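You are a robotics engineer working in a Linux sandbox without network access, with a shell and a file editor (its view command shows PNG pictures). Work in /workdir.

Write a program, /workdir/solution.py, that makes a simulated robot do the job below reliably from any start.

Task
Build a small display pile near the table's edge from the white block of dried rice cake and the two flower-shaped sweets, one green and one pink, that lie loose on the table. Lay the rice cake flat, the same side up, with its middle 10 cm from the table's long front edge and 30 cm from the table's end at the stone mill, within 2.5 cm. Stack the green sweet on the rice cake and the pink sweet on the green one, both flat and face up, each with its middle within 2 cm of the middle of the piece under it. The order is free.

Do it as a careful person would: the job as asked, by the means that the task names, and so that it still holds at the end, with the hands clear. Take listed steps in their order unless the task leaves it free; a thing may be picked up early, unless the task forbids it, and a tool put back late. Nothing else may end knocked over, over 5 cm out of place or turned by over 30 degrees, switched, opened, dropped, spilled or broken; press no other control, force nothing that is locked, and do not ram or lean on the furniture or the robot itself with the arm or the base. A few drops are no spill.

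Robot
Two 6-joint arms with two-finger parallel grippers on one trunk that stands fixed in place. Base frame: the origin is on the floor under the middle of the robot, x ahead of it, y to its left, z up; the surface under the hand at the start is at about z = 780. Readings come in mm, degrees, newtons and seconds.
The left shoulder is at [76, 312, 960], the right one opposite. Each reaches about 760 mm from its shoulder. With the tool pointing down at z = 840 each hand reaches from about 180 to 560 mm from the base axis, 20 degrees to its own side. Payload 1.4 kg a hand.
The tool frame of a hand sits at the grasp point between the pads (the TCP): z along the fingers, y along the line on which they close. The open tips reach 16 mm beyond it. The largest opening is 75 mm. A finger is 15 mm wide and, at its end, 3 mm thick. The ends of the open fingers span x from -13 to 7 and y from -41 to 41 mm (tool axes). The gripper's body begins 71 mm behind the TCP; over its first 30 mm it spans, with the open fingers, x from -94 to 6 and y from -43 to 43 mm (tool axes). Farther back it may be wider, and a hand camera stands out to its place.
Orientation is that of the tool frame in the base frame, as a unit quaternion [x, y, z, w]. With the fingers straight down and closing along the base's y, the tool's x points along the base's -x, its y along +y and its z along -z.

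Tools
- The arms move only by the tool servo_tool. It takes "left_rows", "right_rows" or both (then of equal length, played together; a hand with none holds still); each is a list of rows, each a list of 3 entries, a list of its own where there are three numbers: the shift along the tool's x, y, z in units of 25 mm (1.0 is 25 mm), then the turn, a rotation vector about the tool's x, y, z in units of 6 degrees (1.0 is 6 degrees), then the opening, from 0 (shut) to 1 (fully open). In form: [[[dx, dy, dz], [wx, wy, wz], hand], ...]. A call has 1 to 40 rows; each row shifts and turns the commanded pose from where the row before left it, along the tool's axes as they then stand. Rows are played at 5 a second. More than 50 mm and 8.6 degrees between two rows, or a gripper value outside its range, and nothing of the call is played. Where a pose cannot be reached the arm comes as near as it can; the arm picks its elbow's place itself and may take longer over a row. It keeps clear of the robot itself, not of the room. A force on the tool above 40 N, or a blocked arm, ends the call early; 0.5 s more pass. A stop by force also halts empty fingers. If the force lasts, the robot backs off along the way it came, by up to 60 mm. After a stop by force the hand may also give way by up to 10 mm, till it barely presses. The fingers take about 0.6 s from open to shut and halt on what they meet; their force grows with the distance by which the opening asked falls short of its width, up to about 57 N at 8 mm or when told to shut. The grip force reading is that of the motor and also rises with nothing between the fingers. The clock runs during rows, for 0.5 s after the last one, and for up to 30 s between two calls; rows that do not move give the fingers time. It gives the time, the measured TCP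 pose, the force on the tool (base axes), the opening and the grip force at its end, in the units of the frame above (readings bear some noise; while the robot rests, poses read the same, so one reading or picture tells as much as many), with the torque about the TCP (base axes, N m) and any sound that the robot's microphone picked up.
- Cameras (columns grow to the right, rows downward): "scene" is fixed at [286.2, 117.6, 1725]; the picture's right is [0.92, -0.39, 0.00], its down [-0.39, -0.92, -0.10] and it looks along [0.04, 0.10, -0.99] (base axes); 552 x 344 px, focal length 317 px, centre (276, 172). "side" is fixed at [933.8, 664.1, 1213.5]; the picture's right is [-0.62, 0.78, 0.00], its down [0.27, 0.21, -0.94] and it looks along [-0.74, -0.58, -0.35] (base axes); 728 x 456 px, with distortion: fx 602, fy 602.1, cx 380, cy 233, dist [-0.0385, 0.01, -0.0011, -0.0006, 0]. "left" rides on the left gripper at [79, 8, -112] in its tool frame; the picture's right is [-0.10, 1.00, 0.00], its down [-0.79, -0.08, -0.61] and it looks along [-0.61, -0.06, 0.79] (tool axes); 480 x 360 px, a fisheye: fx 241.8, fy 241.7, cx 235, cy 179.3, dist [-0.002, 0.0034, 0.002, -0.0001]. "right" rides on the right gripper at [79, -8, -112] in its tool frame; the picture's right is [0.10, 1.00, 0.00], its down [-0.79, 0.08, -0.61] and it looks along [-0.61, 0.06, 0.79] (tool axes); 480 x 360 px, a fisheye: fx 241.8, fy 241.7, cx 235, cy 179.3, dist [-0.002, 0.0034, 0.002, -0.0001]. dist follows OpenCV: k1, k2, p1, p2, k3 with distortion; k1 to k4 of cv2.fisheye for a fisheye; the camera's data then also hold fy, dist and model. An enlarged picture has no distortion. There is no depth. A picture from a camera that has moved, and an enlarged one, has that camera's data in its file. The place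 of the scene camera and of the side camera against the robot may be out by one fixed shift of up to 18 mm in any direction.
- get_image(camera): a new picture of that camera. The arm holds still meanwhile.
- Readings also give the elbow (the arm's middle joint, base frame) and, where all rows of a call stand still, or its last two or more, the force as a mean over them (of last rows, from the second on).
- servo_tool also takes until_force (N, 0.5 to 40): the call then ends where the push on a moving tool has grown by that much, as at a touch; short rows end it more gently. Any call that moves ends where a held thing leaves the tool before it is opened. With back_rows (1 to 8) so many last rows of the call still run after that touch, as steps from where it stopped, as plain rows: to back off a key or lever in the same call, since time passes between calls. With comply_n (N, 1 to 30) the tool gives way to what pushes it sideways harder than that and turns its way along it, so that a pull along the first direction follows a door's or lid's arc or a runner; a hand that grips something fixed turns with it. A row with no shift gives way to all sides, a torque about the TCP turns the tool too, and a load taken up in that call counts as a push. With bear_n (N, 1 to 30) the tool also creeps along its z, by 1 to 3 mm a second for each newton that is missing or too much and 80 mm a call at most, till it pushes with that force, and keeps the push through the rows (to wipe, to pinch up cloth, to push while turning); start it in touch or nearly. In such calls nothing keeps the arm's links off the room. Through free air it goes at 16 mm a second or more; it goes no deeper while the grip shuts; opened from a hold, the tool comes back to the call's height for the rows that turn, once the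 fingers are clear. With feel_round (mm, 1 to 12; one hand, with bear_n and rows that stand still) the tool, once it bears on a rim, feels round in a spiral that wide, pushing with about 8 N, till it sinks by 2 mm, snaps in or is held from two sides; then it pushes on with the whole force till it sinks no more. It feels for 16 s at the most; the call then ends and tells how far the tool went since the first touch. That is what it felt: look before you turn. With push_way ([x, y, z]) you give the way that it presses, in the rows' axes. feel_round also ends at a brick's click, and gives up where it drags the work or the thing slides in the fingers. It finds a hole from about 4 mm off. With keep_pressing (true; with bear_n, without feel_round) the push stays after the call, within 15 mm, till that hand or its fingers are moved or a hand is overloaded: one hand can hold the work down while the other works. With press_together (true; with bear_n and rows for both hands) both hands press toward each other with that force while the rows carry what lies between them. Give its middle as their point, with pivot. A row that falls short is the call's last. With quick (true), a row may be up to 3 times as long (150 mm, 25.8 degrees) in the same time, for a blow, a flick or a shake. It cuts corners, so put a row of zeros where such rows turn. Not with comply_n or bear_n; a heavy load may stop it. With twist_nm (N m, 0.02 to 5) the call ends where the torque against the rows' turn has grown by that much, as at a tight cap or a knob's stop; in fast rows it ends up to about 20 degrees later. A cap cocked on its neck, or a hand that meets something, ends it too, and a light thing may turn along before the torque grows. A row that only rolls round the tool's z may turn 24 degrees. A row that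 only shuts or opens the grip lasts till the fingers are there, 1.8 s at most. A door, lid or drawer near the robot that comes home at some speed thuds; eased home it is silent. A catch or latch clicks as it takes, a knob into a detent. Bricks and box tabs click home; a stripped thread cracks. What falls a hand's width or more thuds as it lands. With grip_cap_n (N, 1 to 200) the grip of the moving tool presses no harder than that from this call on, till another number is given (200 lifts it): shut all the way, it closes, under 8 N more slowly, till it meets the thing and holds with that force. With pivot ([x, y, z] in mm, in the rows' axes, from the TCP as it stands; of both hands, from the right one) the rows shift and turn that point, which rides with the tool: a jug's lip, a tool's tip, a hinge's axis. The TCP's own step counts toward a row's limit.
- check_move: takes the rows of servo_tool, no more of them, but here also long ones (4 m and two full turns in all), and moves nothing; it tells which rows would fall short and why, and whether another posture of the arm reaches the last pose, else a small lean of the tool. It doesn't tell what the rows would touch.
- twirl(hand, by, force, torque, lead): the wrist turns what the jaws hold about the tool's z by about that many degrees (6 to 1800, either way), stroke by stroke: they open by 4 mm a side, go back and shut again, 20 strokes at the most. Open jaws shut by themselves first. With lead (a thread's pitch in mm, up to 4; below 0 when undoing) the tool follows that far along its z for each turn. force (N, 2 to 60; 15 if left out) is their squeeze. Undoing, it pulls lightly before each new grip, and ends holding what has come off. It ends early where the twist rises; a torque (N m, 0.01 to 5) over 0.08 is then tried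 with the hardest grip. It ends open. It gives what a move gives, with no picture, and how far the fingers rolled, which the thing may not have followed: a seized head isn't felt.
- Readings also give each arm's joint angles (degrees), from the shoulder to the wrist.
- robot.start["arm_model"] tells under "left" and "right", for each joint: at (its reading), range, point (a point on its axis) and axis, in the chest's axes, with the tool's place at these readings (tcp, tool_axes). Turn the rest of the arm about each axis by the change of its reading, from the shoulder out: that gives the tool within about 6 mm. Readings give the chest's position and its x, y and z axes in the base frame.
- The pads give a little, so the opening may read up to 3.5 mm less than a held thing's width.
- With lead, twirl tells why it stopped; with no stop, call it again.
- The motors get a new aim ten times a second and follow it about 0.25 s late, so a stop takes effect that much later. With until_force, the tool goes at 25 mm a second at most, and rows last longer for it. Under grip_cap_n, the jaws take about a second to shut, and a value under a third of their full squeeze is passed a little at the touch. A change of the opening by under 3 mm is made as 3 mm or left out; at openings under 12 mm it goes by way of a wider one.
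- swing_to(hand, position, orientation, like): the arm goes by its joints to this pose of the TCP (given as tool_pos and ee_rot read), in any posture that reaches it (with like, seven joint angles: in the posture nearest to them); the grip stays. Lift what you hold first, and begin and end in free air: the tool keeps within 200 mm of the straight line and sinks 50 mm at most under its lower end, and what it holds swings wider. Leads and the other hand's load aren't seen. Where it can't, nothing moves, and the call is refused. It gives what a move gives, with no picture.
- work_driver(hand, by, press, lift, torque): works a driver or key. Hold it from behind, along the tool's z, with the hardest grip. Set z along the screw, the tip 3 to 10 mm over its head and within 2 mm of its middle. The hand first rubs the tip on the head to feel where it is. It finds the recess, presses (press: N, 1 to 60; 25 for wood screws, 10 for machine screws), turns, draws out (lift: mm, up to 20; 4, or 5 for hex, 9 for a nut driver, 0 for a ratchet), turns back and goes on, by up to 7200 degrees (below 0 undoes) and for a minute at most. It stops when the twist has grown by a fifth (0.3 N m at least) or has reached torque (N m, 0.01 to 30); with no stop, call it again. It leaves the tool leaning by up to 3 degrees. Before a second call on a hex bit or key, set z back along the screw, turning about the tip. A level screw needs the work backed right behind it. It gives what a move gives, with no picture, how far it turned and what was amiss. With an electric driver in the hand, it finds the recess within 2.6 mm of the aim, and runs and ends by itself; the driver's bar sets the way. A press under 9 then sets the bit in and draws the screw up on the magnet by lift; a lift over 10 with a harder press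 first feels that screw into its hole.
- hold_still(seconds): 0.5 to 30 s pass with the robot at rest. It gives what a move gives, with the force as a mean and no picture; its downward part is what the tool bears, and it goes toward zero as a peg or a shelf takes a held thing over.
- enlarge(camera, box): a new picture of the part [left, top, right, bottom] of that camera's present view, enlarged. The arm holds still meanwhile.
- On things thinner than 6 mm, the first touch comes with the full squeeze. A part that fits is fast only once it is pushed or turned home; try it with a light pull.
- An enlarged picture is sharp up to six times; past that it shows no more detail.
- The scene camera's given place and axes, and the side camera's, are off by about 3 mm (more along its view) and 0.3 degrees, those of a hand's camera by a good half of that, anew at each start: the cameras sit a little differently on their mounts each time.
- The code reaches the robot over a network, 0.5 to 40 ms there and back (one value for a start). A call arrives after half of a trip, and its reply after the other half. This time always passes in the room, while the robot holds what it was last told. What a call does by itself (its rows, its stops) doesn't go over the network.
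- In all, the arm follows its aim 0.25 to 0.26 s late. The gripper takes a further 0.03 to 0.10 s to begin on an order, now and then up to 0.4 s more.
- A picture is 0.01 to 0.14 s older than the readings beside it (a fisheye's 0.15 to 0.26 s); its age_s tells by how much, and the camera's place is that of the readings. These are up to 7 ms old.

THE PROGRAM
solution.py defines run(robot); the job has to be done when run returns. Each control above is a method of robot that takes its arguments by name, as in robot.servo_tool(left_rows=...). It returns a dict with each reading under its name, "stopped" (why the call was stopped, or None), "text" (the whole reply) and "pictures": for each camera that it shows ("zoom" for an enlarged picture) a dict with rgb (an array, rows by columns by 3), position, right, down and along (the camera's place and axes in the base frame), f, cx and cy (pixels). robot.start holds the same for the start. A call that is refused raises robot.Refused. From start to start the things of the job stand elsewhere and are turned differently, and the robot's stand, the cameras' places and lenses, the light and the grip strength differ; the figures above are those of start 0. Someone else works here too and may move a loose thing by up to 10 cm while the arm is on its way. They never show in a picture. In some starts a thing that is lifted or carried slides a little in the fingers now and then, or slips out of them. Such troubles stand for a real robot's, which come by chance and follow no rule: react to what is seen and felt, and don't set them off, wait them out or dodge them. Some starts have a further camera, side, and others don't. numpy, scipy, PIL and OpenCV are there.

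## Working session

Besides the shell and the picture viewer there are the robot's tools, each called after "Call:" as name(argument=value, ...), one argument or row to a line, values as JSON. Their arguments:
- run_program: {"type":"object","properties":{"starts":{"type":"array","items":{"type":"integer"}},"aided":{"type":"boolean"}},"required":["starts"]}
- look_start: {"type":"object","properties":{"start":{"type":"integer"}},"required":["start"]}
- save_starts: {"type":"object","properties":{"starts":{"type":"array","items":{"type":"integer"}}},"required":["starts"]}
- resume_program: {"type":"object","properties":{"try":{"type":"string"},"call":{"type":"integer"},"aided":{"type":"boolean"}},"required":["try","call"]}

Start 0 reads:
time: 0.0
left_tool_pos: [323.2, 526.8, 952.6]
left_ee_rot: [-0.001, 1.0, 0.007, 0.002]
left_wrist_force: [0.0, -0.3, 0.6]
left_moment: [0.0, 0.02, -0.02]
left_gripper_width: 75.0
left_grip_force: 0.1
left_joint angles: [-36.2, 24.0, 0.0, 81.7, 73.7, 90.5, -36.2]
left_elbow: [163.1, 375.0, 1201.2]
right_tool_pos: [307.9, -126.1, 952.1]
right_ee_rot: [-0.001, 1.0, 0.005, 0.001]
right_wrist_force: [-0.4, 0.3, -0.2]
right_moment: [0.0, -0.03, -0.01]
right_gripper_width: 75.0
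right_grip_force: 0.2
right_joint angles: [30.6, 14.7, 0.0, 94.3, 70.6, 89.5, 30.5]
right_elbow: [135.0, -256.1, 1215.1]
chest position: [-0.3, 0.1, 960.0]
chest axes: [[1.0, -0.0002, 0.0], [0.0002, 1.0, 0.0], [0.0, 0.0, 1.0]]
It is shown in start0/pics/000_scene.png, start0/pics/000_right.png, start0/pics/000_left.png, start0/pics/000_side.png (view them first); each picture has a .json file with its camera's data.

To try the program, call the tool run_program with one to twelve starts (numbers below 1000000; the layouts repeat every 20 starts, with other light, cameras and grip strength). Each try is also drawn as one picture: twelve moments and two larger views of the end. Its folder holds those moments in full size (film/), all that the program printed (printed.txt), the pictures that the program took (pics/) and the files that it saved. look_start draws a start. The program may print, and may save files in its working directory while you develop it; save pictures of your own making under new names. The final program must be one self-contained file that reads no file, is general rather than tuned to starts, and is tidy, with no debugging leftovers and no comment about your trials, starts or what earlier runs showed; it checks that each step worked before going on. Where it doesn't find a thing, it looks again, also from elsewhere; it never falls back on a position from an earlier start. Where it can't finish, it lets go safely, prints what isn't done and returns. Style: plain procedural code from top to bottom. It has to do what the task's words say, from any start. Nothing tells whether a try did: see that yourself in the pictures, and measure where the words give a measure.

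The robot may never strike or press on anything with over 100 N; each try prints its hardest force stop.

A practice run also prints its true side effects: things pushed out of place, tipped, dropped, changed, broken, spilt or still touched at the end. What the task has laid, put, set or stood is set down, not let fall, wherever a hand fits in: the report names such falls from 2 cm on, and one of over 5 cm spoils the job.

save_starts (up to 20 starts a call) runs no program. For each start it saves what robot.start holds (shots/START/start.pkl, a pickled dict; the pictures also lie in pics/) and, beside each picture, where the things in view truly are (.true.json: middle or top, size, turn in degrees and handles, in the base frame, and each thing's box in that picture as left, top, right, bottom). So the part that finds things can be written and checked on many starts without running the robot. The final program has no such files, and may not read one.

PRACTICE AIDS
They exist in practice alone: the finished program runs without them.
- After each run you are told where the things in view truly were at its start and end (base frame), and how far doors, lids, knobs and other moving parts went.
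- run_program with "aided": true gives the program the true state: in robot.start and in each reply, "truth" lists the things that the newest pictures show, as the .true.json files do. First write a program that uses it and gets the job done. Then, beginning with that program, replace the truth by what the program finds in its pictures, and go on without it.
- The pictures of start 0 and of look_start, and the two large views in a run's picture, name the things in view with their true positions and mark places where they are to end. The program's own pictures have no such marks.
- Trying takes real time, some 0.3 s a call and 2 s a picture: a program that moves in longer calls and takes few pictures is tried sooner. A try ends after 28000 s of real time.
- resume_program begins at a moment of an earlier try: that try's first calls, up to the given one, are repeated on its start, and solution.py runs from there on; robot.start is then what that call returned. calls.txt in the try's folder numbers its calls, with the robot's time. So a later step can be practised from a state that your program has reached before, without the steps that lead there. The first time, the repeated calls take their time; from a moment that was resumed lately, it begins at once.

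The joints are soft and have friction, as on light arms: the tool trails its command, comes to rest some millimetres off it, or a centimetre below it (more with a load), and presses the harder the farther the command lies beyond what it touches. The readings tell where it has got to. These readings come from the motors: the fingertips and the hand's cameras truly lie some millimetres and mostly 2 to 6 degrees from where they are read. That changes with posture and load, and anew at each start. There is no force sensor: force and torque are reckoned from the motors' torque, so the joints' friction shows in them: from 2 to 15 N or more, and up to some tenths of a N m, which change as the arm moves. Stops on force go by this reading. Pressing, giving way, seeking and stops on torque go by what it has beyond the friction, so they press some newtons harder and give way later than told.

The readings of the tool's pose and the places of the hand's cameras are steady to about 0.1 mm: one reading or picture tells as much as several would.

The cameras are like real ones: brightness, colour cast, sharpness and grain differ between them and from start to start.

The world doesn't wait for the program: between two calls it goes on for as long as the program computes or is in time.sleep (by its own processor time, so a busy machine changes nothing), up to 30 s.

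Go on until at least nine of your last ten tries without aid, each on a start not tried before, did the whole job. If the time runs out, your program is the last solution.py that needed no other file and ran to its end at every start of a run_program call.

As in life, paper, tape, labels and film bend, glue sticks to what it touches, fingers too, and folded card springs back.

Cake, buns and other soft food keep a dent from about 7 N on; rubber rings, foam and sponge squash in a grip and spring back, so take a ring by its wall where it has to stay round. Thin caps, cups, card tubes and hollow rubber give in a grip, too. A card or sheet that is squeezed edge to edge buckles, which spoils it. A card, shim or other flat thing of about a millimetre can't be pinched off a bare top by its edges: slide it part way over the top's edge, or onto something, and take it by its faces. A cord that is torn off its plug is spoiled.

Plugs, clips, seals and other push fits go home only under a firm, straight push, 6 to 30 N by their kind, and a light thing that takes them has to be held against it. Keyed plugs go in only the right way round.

```bash
cd /workdir; ls -laR . | head -50; for f in start0/pics/*.json; do echo $f; cat $f; echo; done; nproc; python3 -c "import cv2,scipy,numpy,sys;print(cv2.__version__,scipy.__version__,numpy.__version__,sys.version)"
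```

```text
.:
total 16
drwxr-xr-x  4 agent agent 4096 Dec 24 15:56 .
drwxr-xr-x 22 root  root  4096 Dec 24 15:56 ..
drwxr-xr-x  2 agent agent 4096 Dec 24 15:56 pics
drwxr-xr-x  3 agent agent 4096 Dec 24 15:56 start0

./pics:
total 8
drwxr-xr-x 2 agent agent 4096 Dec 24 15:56 .
drwxr-xr-x 4 agent agent 4096 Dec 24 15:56 ..

./start0:
total 12
drwxr-xr-x 3 agent agent 4096 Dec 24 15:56 .
drwxr-xr-x 4 agent agent 4096 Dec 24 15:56 ..
drwxr-xr-x 2 agent agent 4096 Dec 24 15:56 pics

./start0/pics:
total 1252
drwxr-xr-x 2 agent agent   4096 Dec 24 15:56 .
drwxr-xr-x 3 agent agent   4096 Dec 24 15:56 ..
-rw-r--r-- 1 agent agent    271 Jan  1  1970 000_left.json
-rw-r--r-- 1 agent agent 230818 Jan  1  1970 000_left.png
-rw-r--r-- 1 agent agent    268 Jan  1  1970 000_right.json
-rw-r--r-- 1 agent agent 243352 Jan  1  1970 000_right.png
-rw-r--r-- 1 agent agent    195 Jan  1  1970 000_scene.json
-rw-r--r-- 1 agent agent 299348 Jan  1  1970 000_scene.png
-rw-r--r-- 1 agent agent    274 Jan  1  1970 000_side.json
-rw-r--r-- 1 agent agent 473332 Jan  1  1970 000_side.png
start0/pics/000_left.json
{"position": [244.6, 533.1, 1064.3], "right": [0.0958, 0.9953, 0.0136], "down": [0.7853, -0.084, 0.6134], "along": [0.6117, -0.0481, -0.7897], "f": 241.8, "cx": 235.0, "cy": 179.3, "fy": 241.7, "dist": [-0.002, 0.0034, 0.002, -0.0001], "model": "fisheye", "age_s": 0.236}
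start0/pics/000_right.json
{"position": [229.2, -134.3, 1064.6], "right": [-0.0985, 0.9951, 0.0108], "down": [0.7859, 0.0711, 0.6142], "along": [0.6105, 0.069, -0.789], "f": 241.8, "cx": 235.0, "cy": 179.3, "fy": 241.7, "dist": [-0.002, 0.0034, 0.002, -0.0001], "model": "fisheye", "age_s": 0.2}
start0/pics/000_scene.json
{"position": [286.2, 117.6, 1725.0], "right": [0.9212, -0.389, 0.0], "down": [-0.3869, -0.9163, -0.1038], "along": [0.0404, 0.0956, -0.9946], "f": 317.1, "cx": 276.0, "cy": 172.0, "age_s": 0.103}
start0/pics/000_side.json
{"position": [933.8, 664.1, 1213.5], "right": [-0.6206, 0.7841, 0.0], "down": [0.2711, 0.2146, -0.9383], "along": [-0.7358, -0.5823, -0.3458], "f": 602.0, "cx": 380.0, "cy": 233.0, "fy": 602.1, "dist": [-0.0385, 0.01, -0.0011, -0.0006, 0], "model": "radial", "age_s": 0.095}
2
4.12.0 1.16.1 2.3.5 3.13.15 (main, Aug  5 2026, 12:25:43) [GCC 15.3.0]
```

View /workdir/start0/pics/000_scene.png

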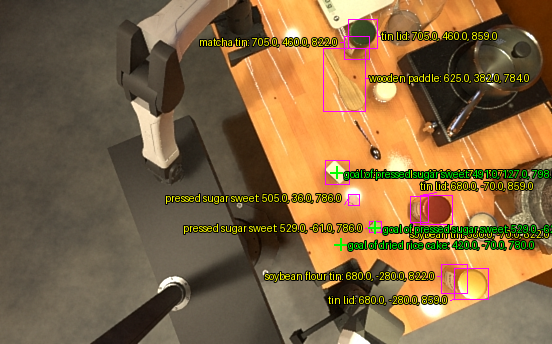

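View /workdir/start0/pics/000_right.png

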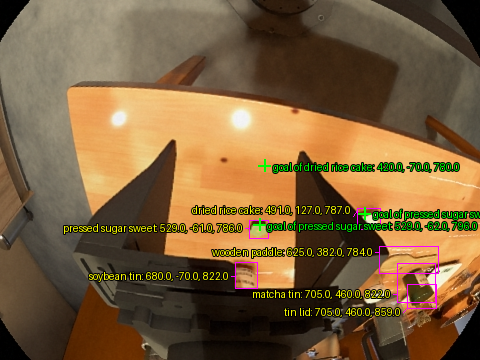

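View /workdir/start0/pics/000_left.png

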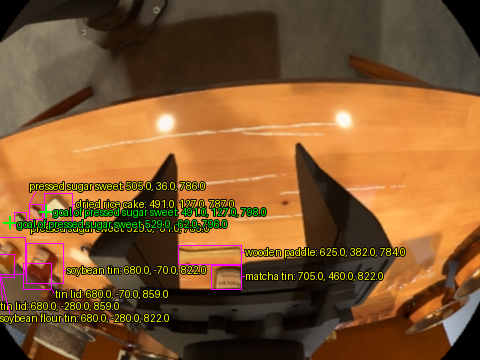

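View /workdir/start0/pics/000_side.png

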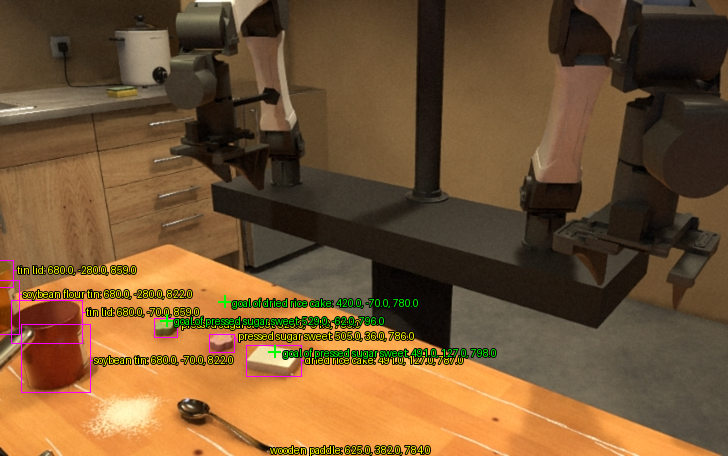

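Call:
save_starts(
  starts=[0,1,2,3,4,5,6,7,8,9,10,11,12,13,14,15,16,17,18,19],
)

```text
shots/0: start.pkl, pics/000_scene.true.json, pics/000_right.true.json, pics/000_left.true.json, pics/000_side.true.json
shots/1: start.pkl, pics/000_scene.true.json, pics/000_right.true.json, pics/000_left.true.json, pics/000_side.true.json
shots/2: start.pkl, pics/000_scene.true.json, pics/000_right.true.json, pics/000_left.true.json, pics/000_side.true.json
shots/3: start.pkl, pics/000_scene.true.json, pics/000_right.true.json, pics/000_left.true.json, pics/000_side.true.json
shots/4: start.pkl, pics/000_scene.true.json, pics/000_right.true.json, pics/000_left.true.json, pics/000_side.true.json
shots/5: start.pkl, pics/000_scene.true.json, pics/000_right.true.json, pics/000_left.true.json, pics/000_side.true.json
shots/6: start.pkl, pics/000_scene.true.json, pics/000_right.true.json, pics/000_left.true.json, pics/000_side.true.json
shots/7: start.pkl, pics/000_scene.true.json, pics/000_right.true.json, pics/000_left.true.json, pics/000_side.true.json
shots/8: start.pkl, pics/000_scene.true.json, pics/000_right.true.json, pics/000_left.true.json, pics/000_side.true.json
shots/9: start.pkl, pics/000_scene.true.json, pics/000_right.true.json, pics/000_left.true.json, pics/000_side.true.json
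shots/10: start.pkl, pics/000_scene.true.json, pics/000_right.true.json, pics/000_left.true.json, pics/000_side.true.json
shots/11: start.pkl, pics/000_scene.true.json, pics/000_right.true.json, pics/000_left.true.json, pics/000_side.true.json
shots/12: start.pkl, pics/000_scene.true.json, pics/000_right.true.json, pics/000_left.true.json, pics/000_side.true.json
shots/13: start.pkl, pics/000_scene.true.json, pics/000_right.true.json, pics/000_left.true.json, pics/000_side.true.json
shots/14: start.pkl, pics/000_scene.true.json, pics/000_right.true.json, pics/000_left.true.json, pics/000_side.true.json
shots/15: start.pkl, pics/000_scene.true.json, pics/000_right.true.json, pics/000_left.true.json, pics/000_side.true.json
shots/16: start.pkl, pics/000_scene.true.json, pics/000_right.true.json, pics/000_left.true.json, pics/000_side.true.json
shots/17: start.pkl, pics/000_scene.true.json, pics/000_right.true.json, pics/000_left.true.json, pics/000_side.true.json
shots/18: start.pkl, pics/000_scene.true.json, pics/000_right.true.json, pics/000_left.true.json, pics/000_side.true.json
shots/19: start.pkl, pics/000_scene.true.json, pics/000_right.true.json, pics/000_left.true.json, pics/000_side.true.json
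```

```bash
cd /workdir; ls shots/0 shots/0/pics; for f in shots/0/pics/*.true.json; do echo $f; cat $f; echo; done; python3 -c "
import pickle,numpy as np
s=pickle.load(open('shots/0/start.pkl','rb'))
for k,v in s.items():
    if k=='pictures':
        for c,p in v.items(): print(c,{a:(b if a!='rgb' else b.shape) for a,b in p.items()})
    else: print(k,repr(v))
"
```

```text
shots/0:
pics
start.pkl

shots/0/pics:
000_left.json
000_left.png
000_left.true.json
000_right.json
000_right.png
000_right.true.json
000_scene.json
000_scene.png
000_scene.true.json
000_side.json
000_side.png
000_side.true.json
shots/0/pics/000_left.true.json
{"time_s": 0.0, "things": [{"name": "dried rice cake", "centre": [491.0, 127.0, 787.0], "size": [60.0, 40.0, 15.0], "yaw": 112.0, "tilt": 0, "foot_top_z": [780.0, 795.0], "box": [44, 193, 72, 221]}, {"name": "table front strip", "top": [460.0, 380.0, 780.0], "size": [1400.0, 240.0], "yaw": -90.0}, {"name": "pressed sugar sweet", "centre": [529.0, -61.0, 786.0], "size": [31.0, 32.0, 13.0], "yaw": 80.0, "tilt": 0, "foot_top_z": [780.0, 793.0], "box": [14, 212, 26, 225]}, {"name": "pressed sugar sweet", "centre": [505.0, 36.0, 786.0], "size": [31.0, 32.0, 13.0], "yaw": 40.0, "tilt": 0, "foot_top_z": [780.0, 793.0], "box": [29, 204, 42, 219]}, {"name": "wooden paddle", "centre": [625.0, 382.0, 784.0], "size": [215.0, 66.0, 8.0], "yaw": -86.0, "tilt": 0, "foot_top_z": [780.0, 788.0], "box": [178, 245, 241, 264]}, {"name": "tin lid", "centre": [680.0, -70.0, 859.0], "size": [78.0, 77.0, 18.0], "yaw": -98.0, "tilt": 0, "foot_top_z": [850.0, 868.0], "box": [23, 263, 51, 289]}, {"name": "tin lid", "centre": [705.0, 460.0, 859.0], "size": [78.0, 77.0, 18.0], "yaw": -98.0, "tilt": 0, "foot_top_z": [850.0, 868.0]}, {"name": "soybean tin", "centre": [680.0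, -70.0, 822.0], "size": [72.0, 72.0, 85.0], "yaw": -98.0, "tilt": 0, "foot_top_z": [780.0, 865.0], "box": [26, 243, 63, 283]}, {"name": "matcha tin", "centre": [705.0, 460.0, 822.0], "size": [72.0, 72.0, 85.0], "yaw": -98.0, "tilt": 0, "foot_top_z": [780.0, 865.0], "box": [211, 265, 241, 289]}, {"name": "tin lid", "centre": [680.0, -280.0, 859.0], "size": [78.0, 77.0, 18.0], "yaw": -98.0, "tilt": 0, "foot_top_z": [850.0, 868.0], "box": [-9, 254, 14, 277]}, {"name": "soybean flour tin", "centre": [680.0, -280.0, 822.0], "size": [72.0, 72.0, 85.0], "yaw": -98.0, "tilt": 0, "foot_top_z": [780.0, 865.0], "box": [-6, 237, 25, 274]}]}
shots/0/pics/000_right.true.json
{"time_s": 0.0, "things": [{"name": "dried rice cake", "centre": [491.0, 127.0, 787.0], "size": [60.0, 40.0, 15.0], "yaw": 112.0, "tilt": 0, "foot_top_z": [780.0, 795.0], "box": [357, 208, 380, 229]}, {"name": "table front strip", "top": [460.0, 380.0, 780.0], "size": [1400.0, 240.0], "yaw": -90.0}, {"name": "pressed sugar sweet", "centre": [529.0, -61.0, 786.0], "size": [31.0, 32.0, 13.0], "yaw": 80.0, "tilt": 0, "foot_top_z": [780.0, 793.0], "box": [249, 220, 268, 238]}, {"name": "pressed sugar sweet", "centre": [505.0, 36.0, 786.0], "size": [31.0, 32.0, 13.0], "yaw": 40.0, "tilt": 0, "foot_top_z": [780.0, 793.0]}, {"name": "wooden paddle", "centre": [625.0, 382.0, 784.0], "size": [215.0, 66.0, 8.0], "yaw": -86.0, "tilt": 0, "foot_top_z": [780.0, 788.0], "box": [379, 246, 438, 273]}, {"name": "tin lid", "centre": [680.0, -70.0, 859.0], "size": [78.0, 77.0, 18.0], "yaw": -98.0, "tilt": 0, "foot_top_z": [850.0, 868.0]}, {"name": "tin lid", "centre": [705.0, 460.0, 859.0], "size": [78.0, 77.0, 18.0], "yaw": -98.0, "tilt": 0, "foot_top_z": [850.0, 868.0], "box": [407, 284, 436, 308]}, {"name": "soybean tin", "centre":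 [680.0, -70.0, 822.0], "size": [72.0, 72.0, 85.0], "yaw": -98.0, "tilt": 0, "foot_top_z": [780.0, 865.0], "box": [235, 262, 257, 288]}, {"name": "matcha tin", "centre": [705.0, 460.0, 822.0], "size": [72.0, 72.0, 85.0], "yaw": -98.0, "tilt": 0, "foot_top_z": [780.0, 865.0], "box": [397, 263, 435, 302]}, {"name": "tin lid", "centre": [680.0, -280.0, 859.0], "size": [78.0, 77.0, 18.0], "yaw": -98.0, "tilt": 0, "foot_top_z": [850.0, 868.0]}, {"name": "soybean flour tin", "centre": [680.0, -280.0, 822.0], "size": [72.0, 72.0, 85.0], "yaw": -98.0, "tilt": 0, "foot_top_z": [780.0, 865.0]}]}
shots/0/pics/000_scene.true.json
{"time_s": 0.0, "things": [{"name": "dried rice cake", "centre": [491.0, 127.0, 787.0], "size": [60.0, 40.0, 15.0], "yaw": 112.0, "tilt": 0, "foot_top_z": [780.0, 795.0], "box": [325, 160, 349, 184]}, {"name": "table front strip", "top": [460.0, 380.0, 780.0], "size": [1400.0, 240.0], "yaw": -90.0}, {"name": "pressed sugar sweet", "centre": [529.0, -61.0, 786.0], "size": [31.0, 32.0, 13.0], "yaw": 80.0, "tilt": 0, "foot_top_z": [780.0, 793.0], "box": [369, 221, 381, 232]}, {"name": "pressed sugar sweet", "centre": [505.0, 36.0, 786.0], "size": [31.0, 32.0, 13.0], "yaw": 40.0, "tilt": 0, "foot_top_z": [780.0, 793.0], "box": [348, 194, 359, 205]}, {"name": "wooden paddle", "centre": [625.0, 382.0, 784.0], "size": [215.0, 66.0, 8.0], "yaw": -86.0, "tilt": 0, "foot_top_z": [780.0, 788.0], "box": [323, 48, 365, 111]}, {"name": "tin lid", "centre": [680.0, -70.0, 859.0], "size": [78.0, 77.0, 18.0], "yaw": -98.0, "tilt": 0, "foot_top_z": [850.0, 868.0], "box": [420, 195, 452, 224]}, {"name": "tin lid", "centre": [705.0, 460.0, 859.0], "size": [78.0, 77.0, 18.0], "yaw": -98.0, "tilt": 0, "foot_top_z": [850.0, 868.0], "box": [348, 19, 377, 48]}, {"name": "soybean tin",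 "centre": [680.0, -70.0, 822.0], "size": [72.0, 72.0, 85.0], "yaw": -98.0, "tilt": 0, "foot_top_z": [780.0, 865.0], "box": [410, 196, 428, 222]}, {"name": "matcha tin", "centre": [705.0, 460.0, 822.0], "size": [72.0, 72.0, 85.0], "yaw": -98.0, "tilt": 0, "foot_top_z": [780.0, 865.0], "box": [344, 36, 369, 59]}, {"name": "tin lid", "centre": [680.0, -280.0, 859.0], "size": [78.0, 77.0, 18.0], "yaw": -98.0, "tilt": 0, "foot_top_z": [850.0, 868.0], "box": [454, 268, 488, 299]}, {"name": "soybean flour tin", "centre": [680.0, -280.0, 822.0], "size": [72.0, 72.0, 85.0], "yaw": -98.0, "tilt": 0, "foot_top_z": [780.0, 865.0], "box": [441, 264, 467, 293]}]}
shots/0/pics/000_side.true.json
{"time_s": 0.0, "things": [{"name": "dried rice cake", "centre": [491.0, 127.0, 787.0], "size": [60.0, 40.0, 15.0], "yaw": 112.0, "tilt": 0, "foot_top_z": [780.0, 795.0], "box": [246, 345, 301, 376]}, {"name": "table front strip", "top": [460.0, 380.0, 780.0], "size": [1400.0, 240.0], "yaw": -90.0}, {"name": "pressed sugar sweet", "centre": [529.0, -61.0, 786.0], "size": [31.0, 32.0, 13.0], "yaw": 80.0, "tilt": 0, "foot_top_z": [780.0, 793.0], "box": [154, 318, 177, 337]}, {"name": "pressed sugar sweet", "centre": [505.0, 36.0, 786.0], "size": [31.0, 32.0, 13.0], "yaw": 40.0, "tilt": 0, "foot_top_z": [780.0, 793.0], "box": [209, 334, 234, 352]}, {"name": "wooden paddle", "centre": [625.0, 382.0, 784.0], "size": [215.0, 66.0, 8.0], "yaw": -86.0, "tilt": 0, "foot_top_z": [780.0, 788.0], "box": [270, 461, 327, 472]}, {"name": "tin lid", "centre": [680.0, -70.0, 859.0], "size": [78.0, 77.0, 18.0], "yaw": -98.0, "tilt": 0, "foot_top_z": [850.0, 868.0], "box": [11, 300, 82, 343]}, {"name": "tin lid", "centre": [705.0, 460.0, 859.0], "size": [78.0, 77.0, 18.0], "yaw": -98.0, "tilt": 0, "foot_top_z":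 [850.0, 868.0]}, {"name": "soybean tin", "centre": [680.0, -70.0, 822.0], "size": [72.0, 72.0, 85.0], "yaw": -98.0, "tilt": 0, "foot_top_z": [780.0, 865.0], "box": [21, 324, 90, 392]}, {"name": "matcha tin", "centre": [705.0, 460.0, 822.0], "size": [72.0, 72.0, 85.0], "yaw": -98.0, "tilt": 0, "foot_top_z": [780.0, 865.0]}, {"name": "tin lid", "centre": [680.0, -280.0, 859.0], "size": [78.0, 77.0, 18.0], "yaw": -98.0, "tilt": 0, "foot_top_z": [850.0, 868.0], "box": [-2, 260, 13, 287]}, {"name": "soybean flour tin", "centre": [680.0, -280.0, 822.0], "size": [72.0, 72.0, 85.0], "yaw": -98.0, "tilt": 0, "foot_top_z": [780.0, 865.0], "box": [-2, 280, 19, 334]}]}
stopped None
text 'time: 0.0\nleft_tool_pos: [323.2, 526.8, 952.6]\nleft_ee_rot: [-0.001, 1.0, 0.007, 0.002]\nleft_wrist_force: [0.0, -0.3, 0.6]\nleft_moment: [0.0, 0.02, -0.02]\nleft_gripper_width: 75.0\nleft_grip_force: 0.1\nleft_joint angles: [-36.2, 24.0, 0.0, 81.7, 73.7, 90.5, -36.2]\nleft_elbow: [163.1, 375.0, 1201.2]\nright_tool_pos: [307.9, -126.1, 952.1]\nright_ee_rot: [-0.001, 1.0, 0.005, 0.001]\nright_wrist_force: [-0.4, 0.3, -0.2]\nright_moment: [0.0, -0.03, -0.01]\nright_gripper_width: 75.0\nright_grip_force: 0.2\nright_joint angles: [30.6, 14.7, 0.0, 94.3, 70.6, 89.5, 30.5]\nright_elbow: [135.0, -256.1, 1215.1]\nchest position: [-0.3, 0.1, 960.0]\nchest axes: [[1.0, -0.0002, 0.0], [0.0002, 1.0, 0.0], [0.0, 0.0, 1.0]]'
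time 0.0
left_tool_pos [323.2, 526.8, 952.6]
left_ee_rot [-0.001, 1.0, 0.007, 0.002]
left_wrist_force [0.0, -0.3, 0.6]
left_moment [0.0, 0.02, -0.02]
left_gripper_width 75.0
left_grip_force 0.1
left_joint angles [-36.2, 24.0, 0.0, 81.7, 73.7, 90.5, -36.2]
left_elbow [163.1, 375.0, 1201.2]
right_tool_pos [307.9, -126.1, 952.1]
right_ee_rot [-0.001, 1.0, 0.005, 0.001]
right_wrist_force [-0.4, 0.3, -0.2]
right_moment [0.0, -0.03, -0.01]
right_gripper_width 75.0
right_grip_force 0.2
right_joint angles [30.6, 14.7, 0.0, 94.3, 70.6, 89.5, 30.5]
right_elbow [135.0, -256.1, 1215.1]
chest position [-0.3, 0.1, 960.0]
chest axes [[1.0, -0.0002, 0.0], [0.0002, 1.0, 0.0], [0.0, 0.0, 1.0]]
scene {'position': array([ 286.2,  117.6, 1725. ]), 'right': array([ 0.9212, -0.389 ,  0.    ]), 'down': array([-0.3869, -0.9163, -0.1038]), 'along': array([ 0.0404,  0.0956, -0.9946]), 'f': 317.1, 'cx': 276.0, 'cy': 172.0, 'age_s': 0.103, 'rgb': (344, 552, 3)}
right {'position': array([ 229.2, -134.3, 1064.6]), 'right': array([-0.0985,  0.9951,  0.0108]), 'down': array([0.7859, 0.0711, 0.6142]), 'along': array([ 0.6105,  0.069 , -0.789 ]), 'f': 241.8, 'cx': 235.0, 'cy': 179.3, 'fy': 241.7, 'dist': array([-0.002 ,  0.0034,  0.002 , -0.0001]), 'model': 'fisheye', 'age_s': 0.2, 'rgb': (360, 480, 3)}
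left {'position': array([ 244.6,  533.1, 1064.3]), 'right': array([0.0958, 0.9953, 0.0136]), 'down': array([ 0.7853, -0.084 ,  0.6134]), 'along': array([ 0.6117, -0.0481, -0.7897]), 'f': 241.8, 'cx': 235.0, 'cy': 179.3, 'fy': 241.7, 'dist': array([-0.002 ,  0.0034,  0.002 , -0.0001]), 'model': 'fisheye', 'age_s': 0.236, 'rgb': (360, 480, 3)}
side {'position': array([ 933.8,  664.1, 1213.5]), 'right': array([-0.6206,  0.7841,  0.    ]), 'down': array([ 0.2711,  0.2146, -0.9383]), 'along': array([-0.7358, -0.5823, -0.3458]), 'f': 602.0, 'cx': 380.0, 'cy': 233.0, 'fy': 602.1, 'dist': array([-0.0385,  0.01  , -0.0011, -0.0006,  0.    ]), 'model': 'radial', 'age_s': 0.095, 'rgb': (456, 728, 3)}
arm_model {'left': {'at': [-36.25, 23.95, 0.0, 81.71, 73.75, 90.51, -36.16], 'range': [[-148.0, 173.0], [-88.0, 118.0], [0.0, 0.0], [2.0, 175.0], [-88.0, 88.0], [2.0, 178.0], [-118.0, 118.0]], 'point': [[60.0, 300.0, -40.9], [76.1, 311.8, 0.0], [76.1, 311.8, 0.0], [162.6, 375.2, 241.3], [365.9, 524.2, 232.9], [398.3, 548.1, 159.3], [366.6, 525.2, 123.6]], 'axis': [[0.0, 0.0, -1.0], [-0.5913, 0.8065, 0.0], [0.0, 0.0, 0.0], [-0.5913, 0.8065, 0.0], [-0.5913, 0.8065, 0.0], [0.8064, 0.5913, 0.0102], [-0.003, -0.0133, 0.9999]], 'slides': [False, False, False, False, False, False, False], 'tcp': [323.0, 526.9, -7.5], 'tool_axes': [[-1.0, -0.0015, -0.003], [-0.0015, 0.9999, 0.0133], [0.003, 0.0133, -0.9999]]}, 'right': {'at': [30.55, 14.71, 0.0, 94.28, 70.62, 89.54, 30.47], 'range': [[-148.0, 173.0], [-88.0, 118.0], [0.0, 0.0], [2.0, 175.0], [-88.0, 88.0], [2.0, 178.0], [-118.0, 118.0]], 'point': [[60.0, -300.0, -40.9], [77.2, -289.8, 0.0], [77.2, -289.8, 0.0], [134.9, -255.7, 255.3], [351.3, -128.1, 232.4], [385.7, -107.7, 158.6], [351.8, -127.5, 123.1]], 'axis': [[0.0, 0.0, 1.0], [-0.5083, 0.8612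, 0.0], [0.0, 0.0, 0.0], [-0.5083, 0.8612, 0.0], [-0.5083, 0.8612, 0.0], [-0.8612, -0.5083, -0.0069], [0.0018, 0.0104, -0.9999]], 'slides': [False, False, False, False, False, False, False], 'tcp': [308.0, -126.1, -8.0], 'tool_axes': [[-1.0, -0.0014, -0.0019], [-0.0014, 0.9999, 0.0104], [0.0018, 0.0104, -0.9999]]}}
```

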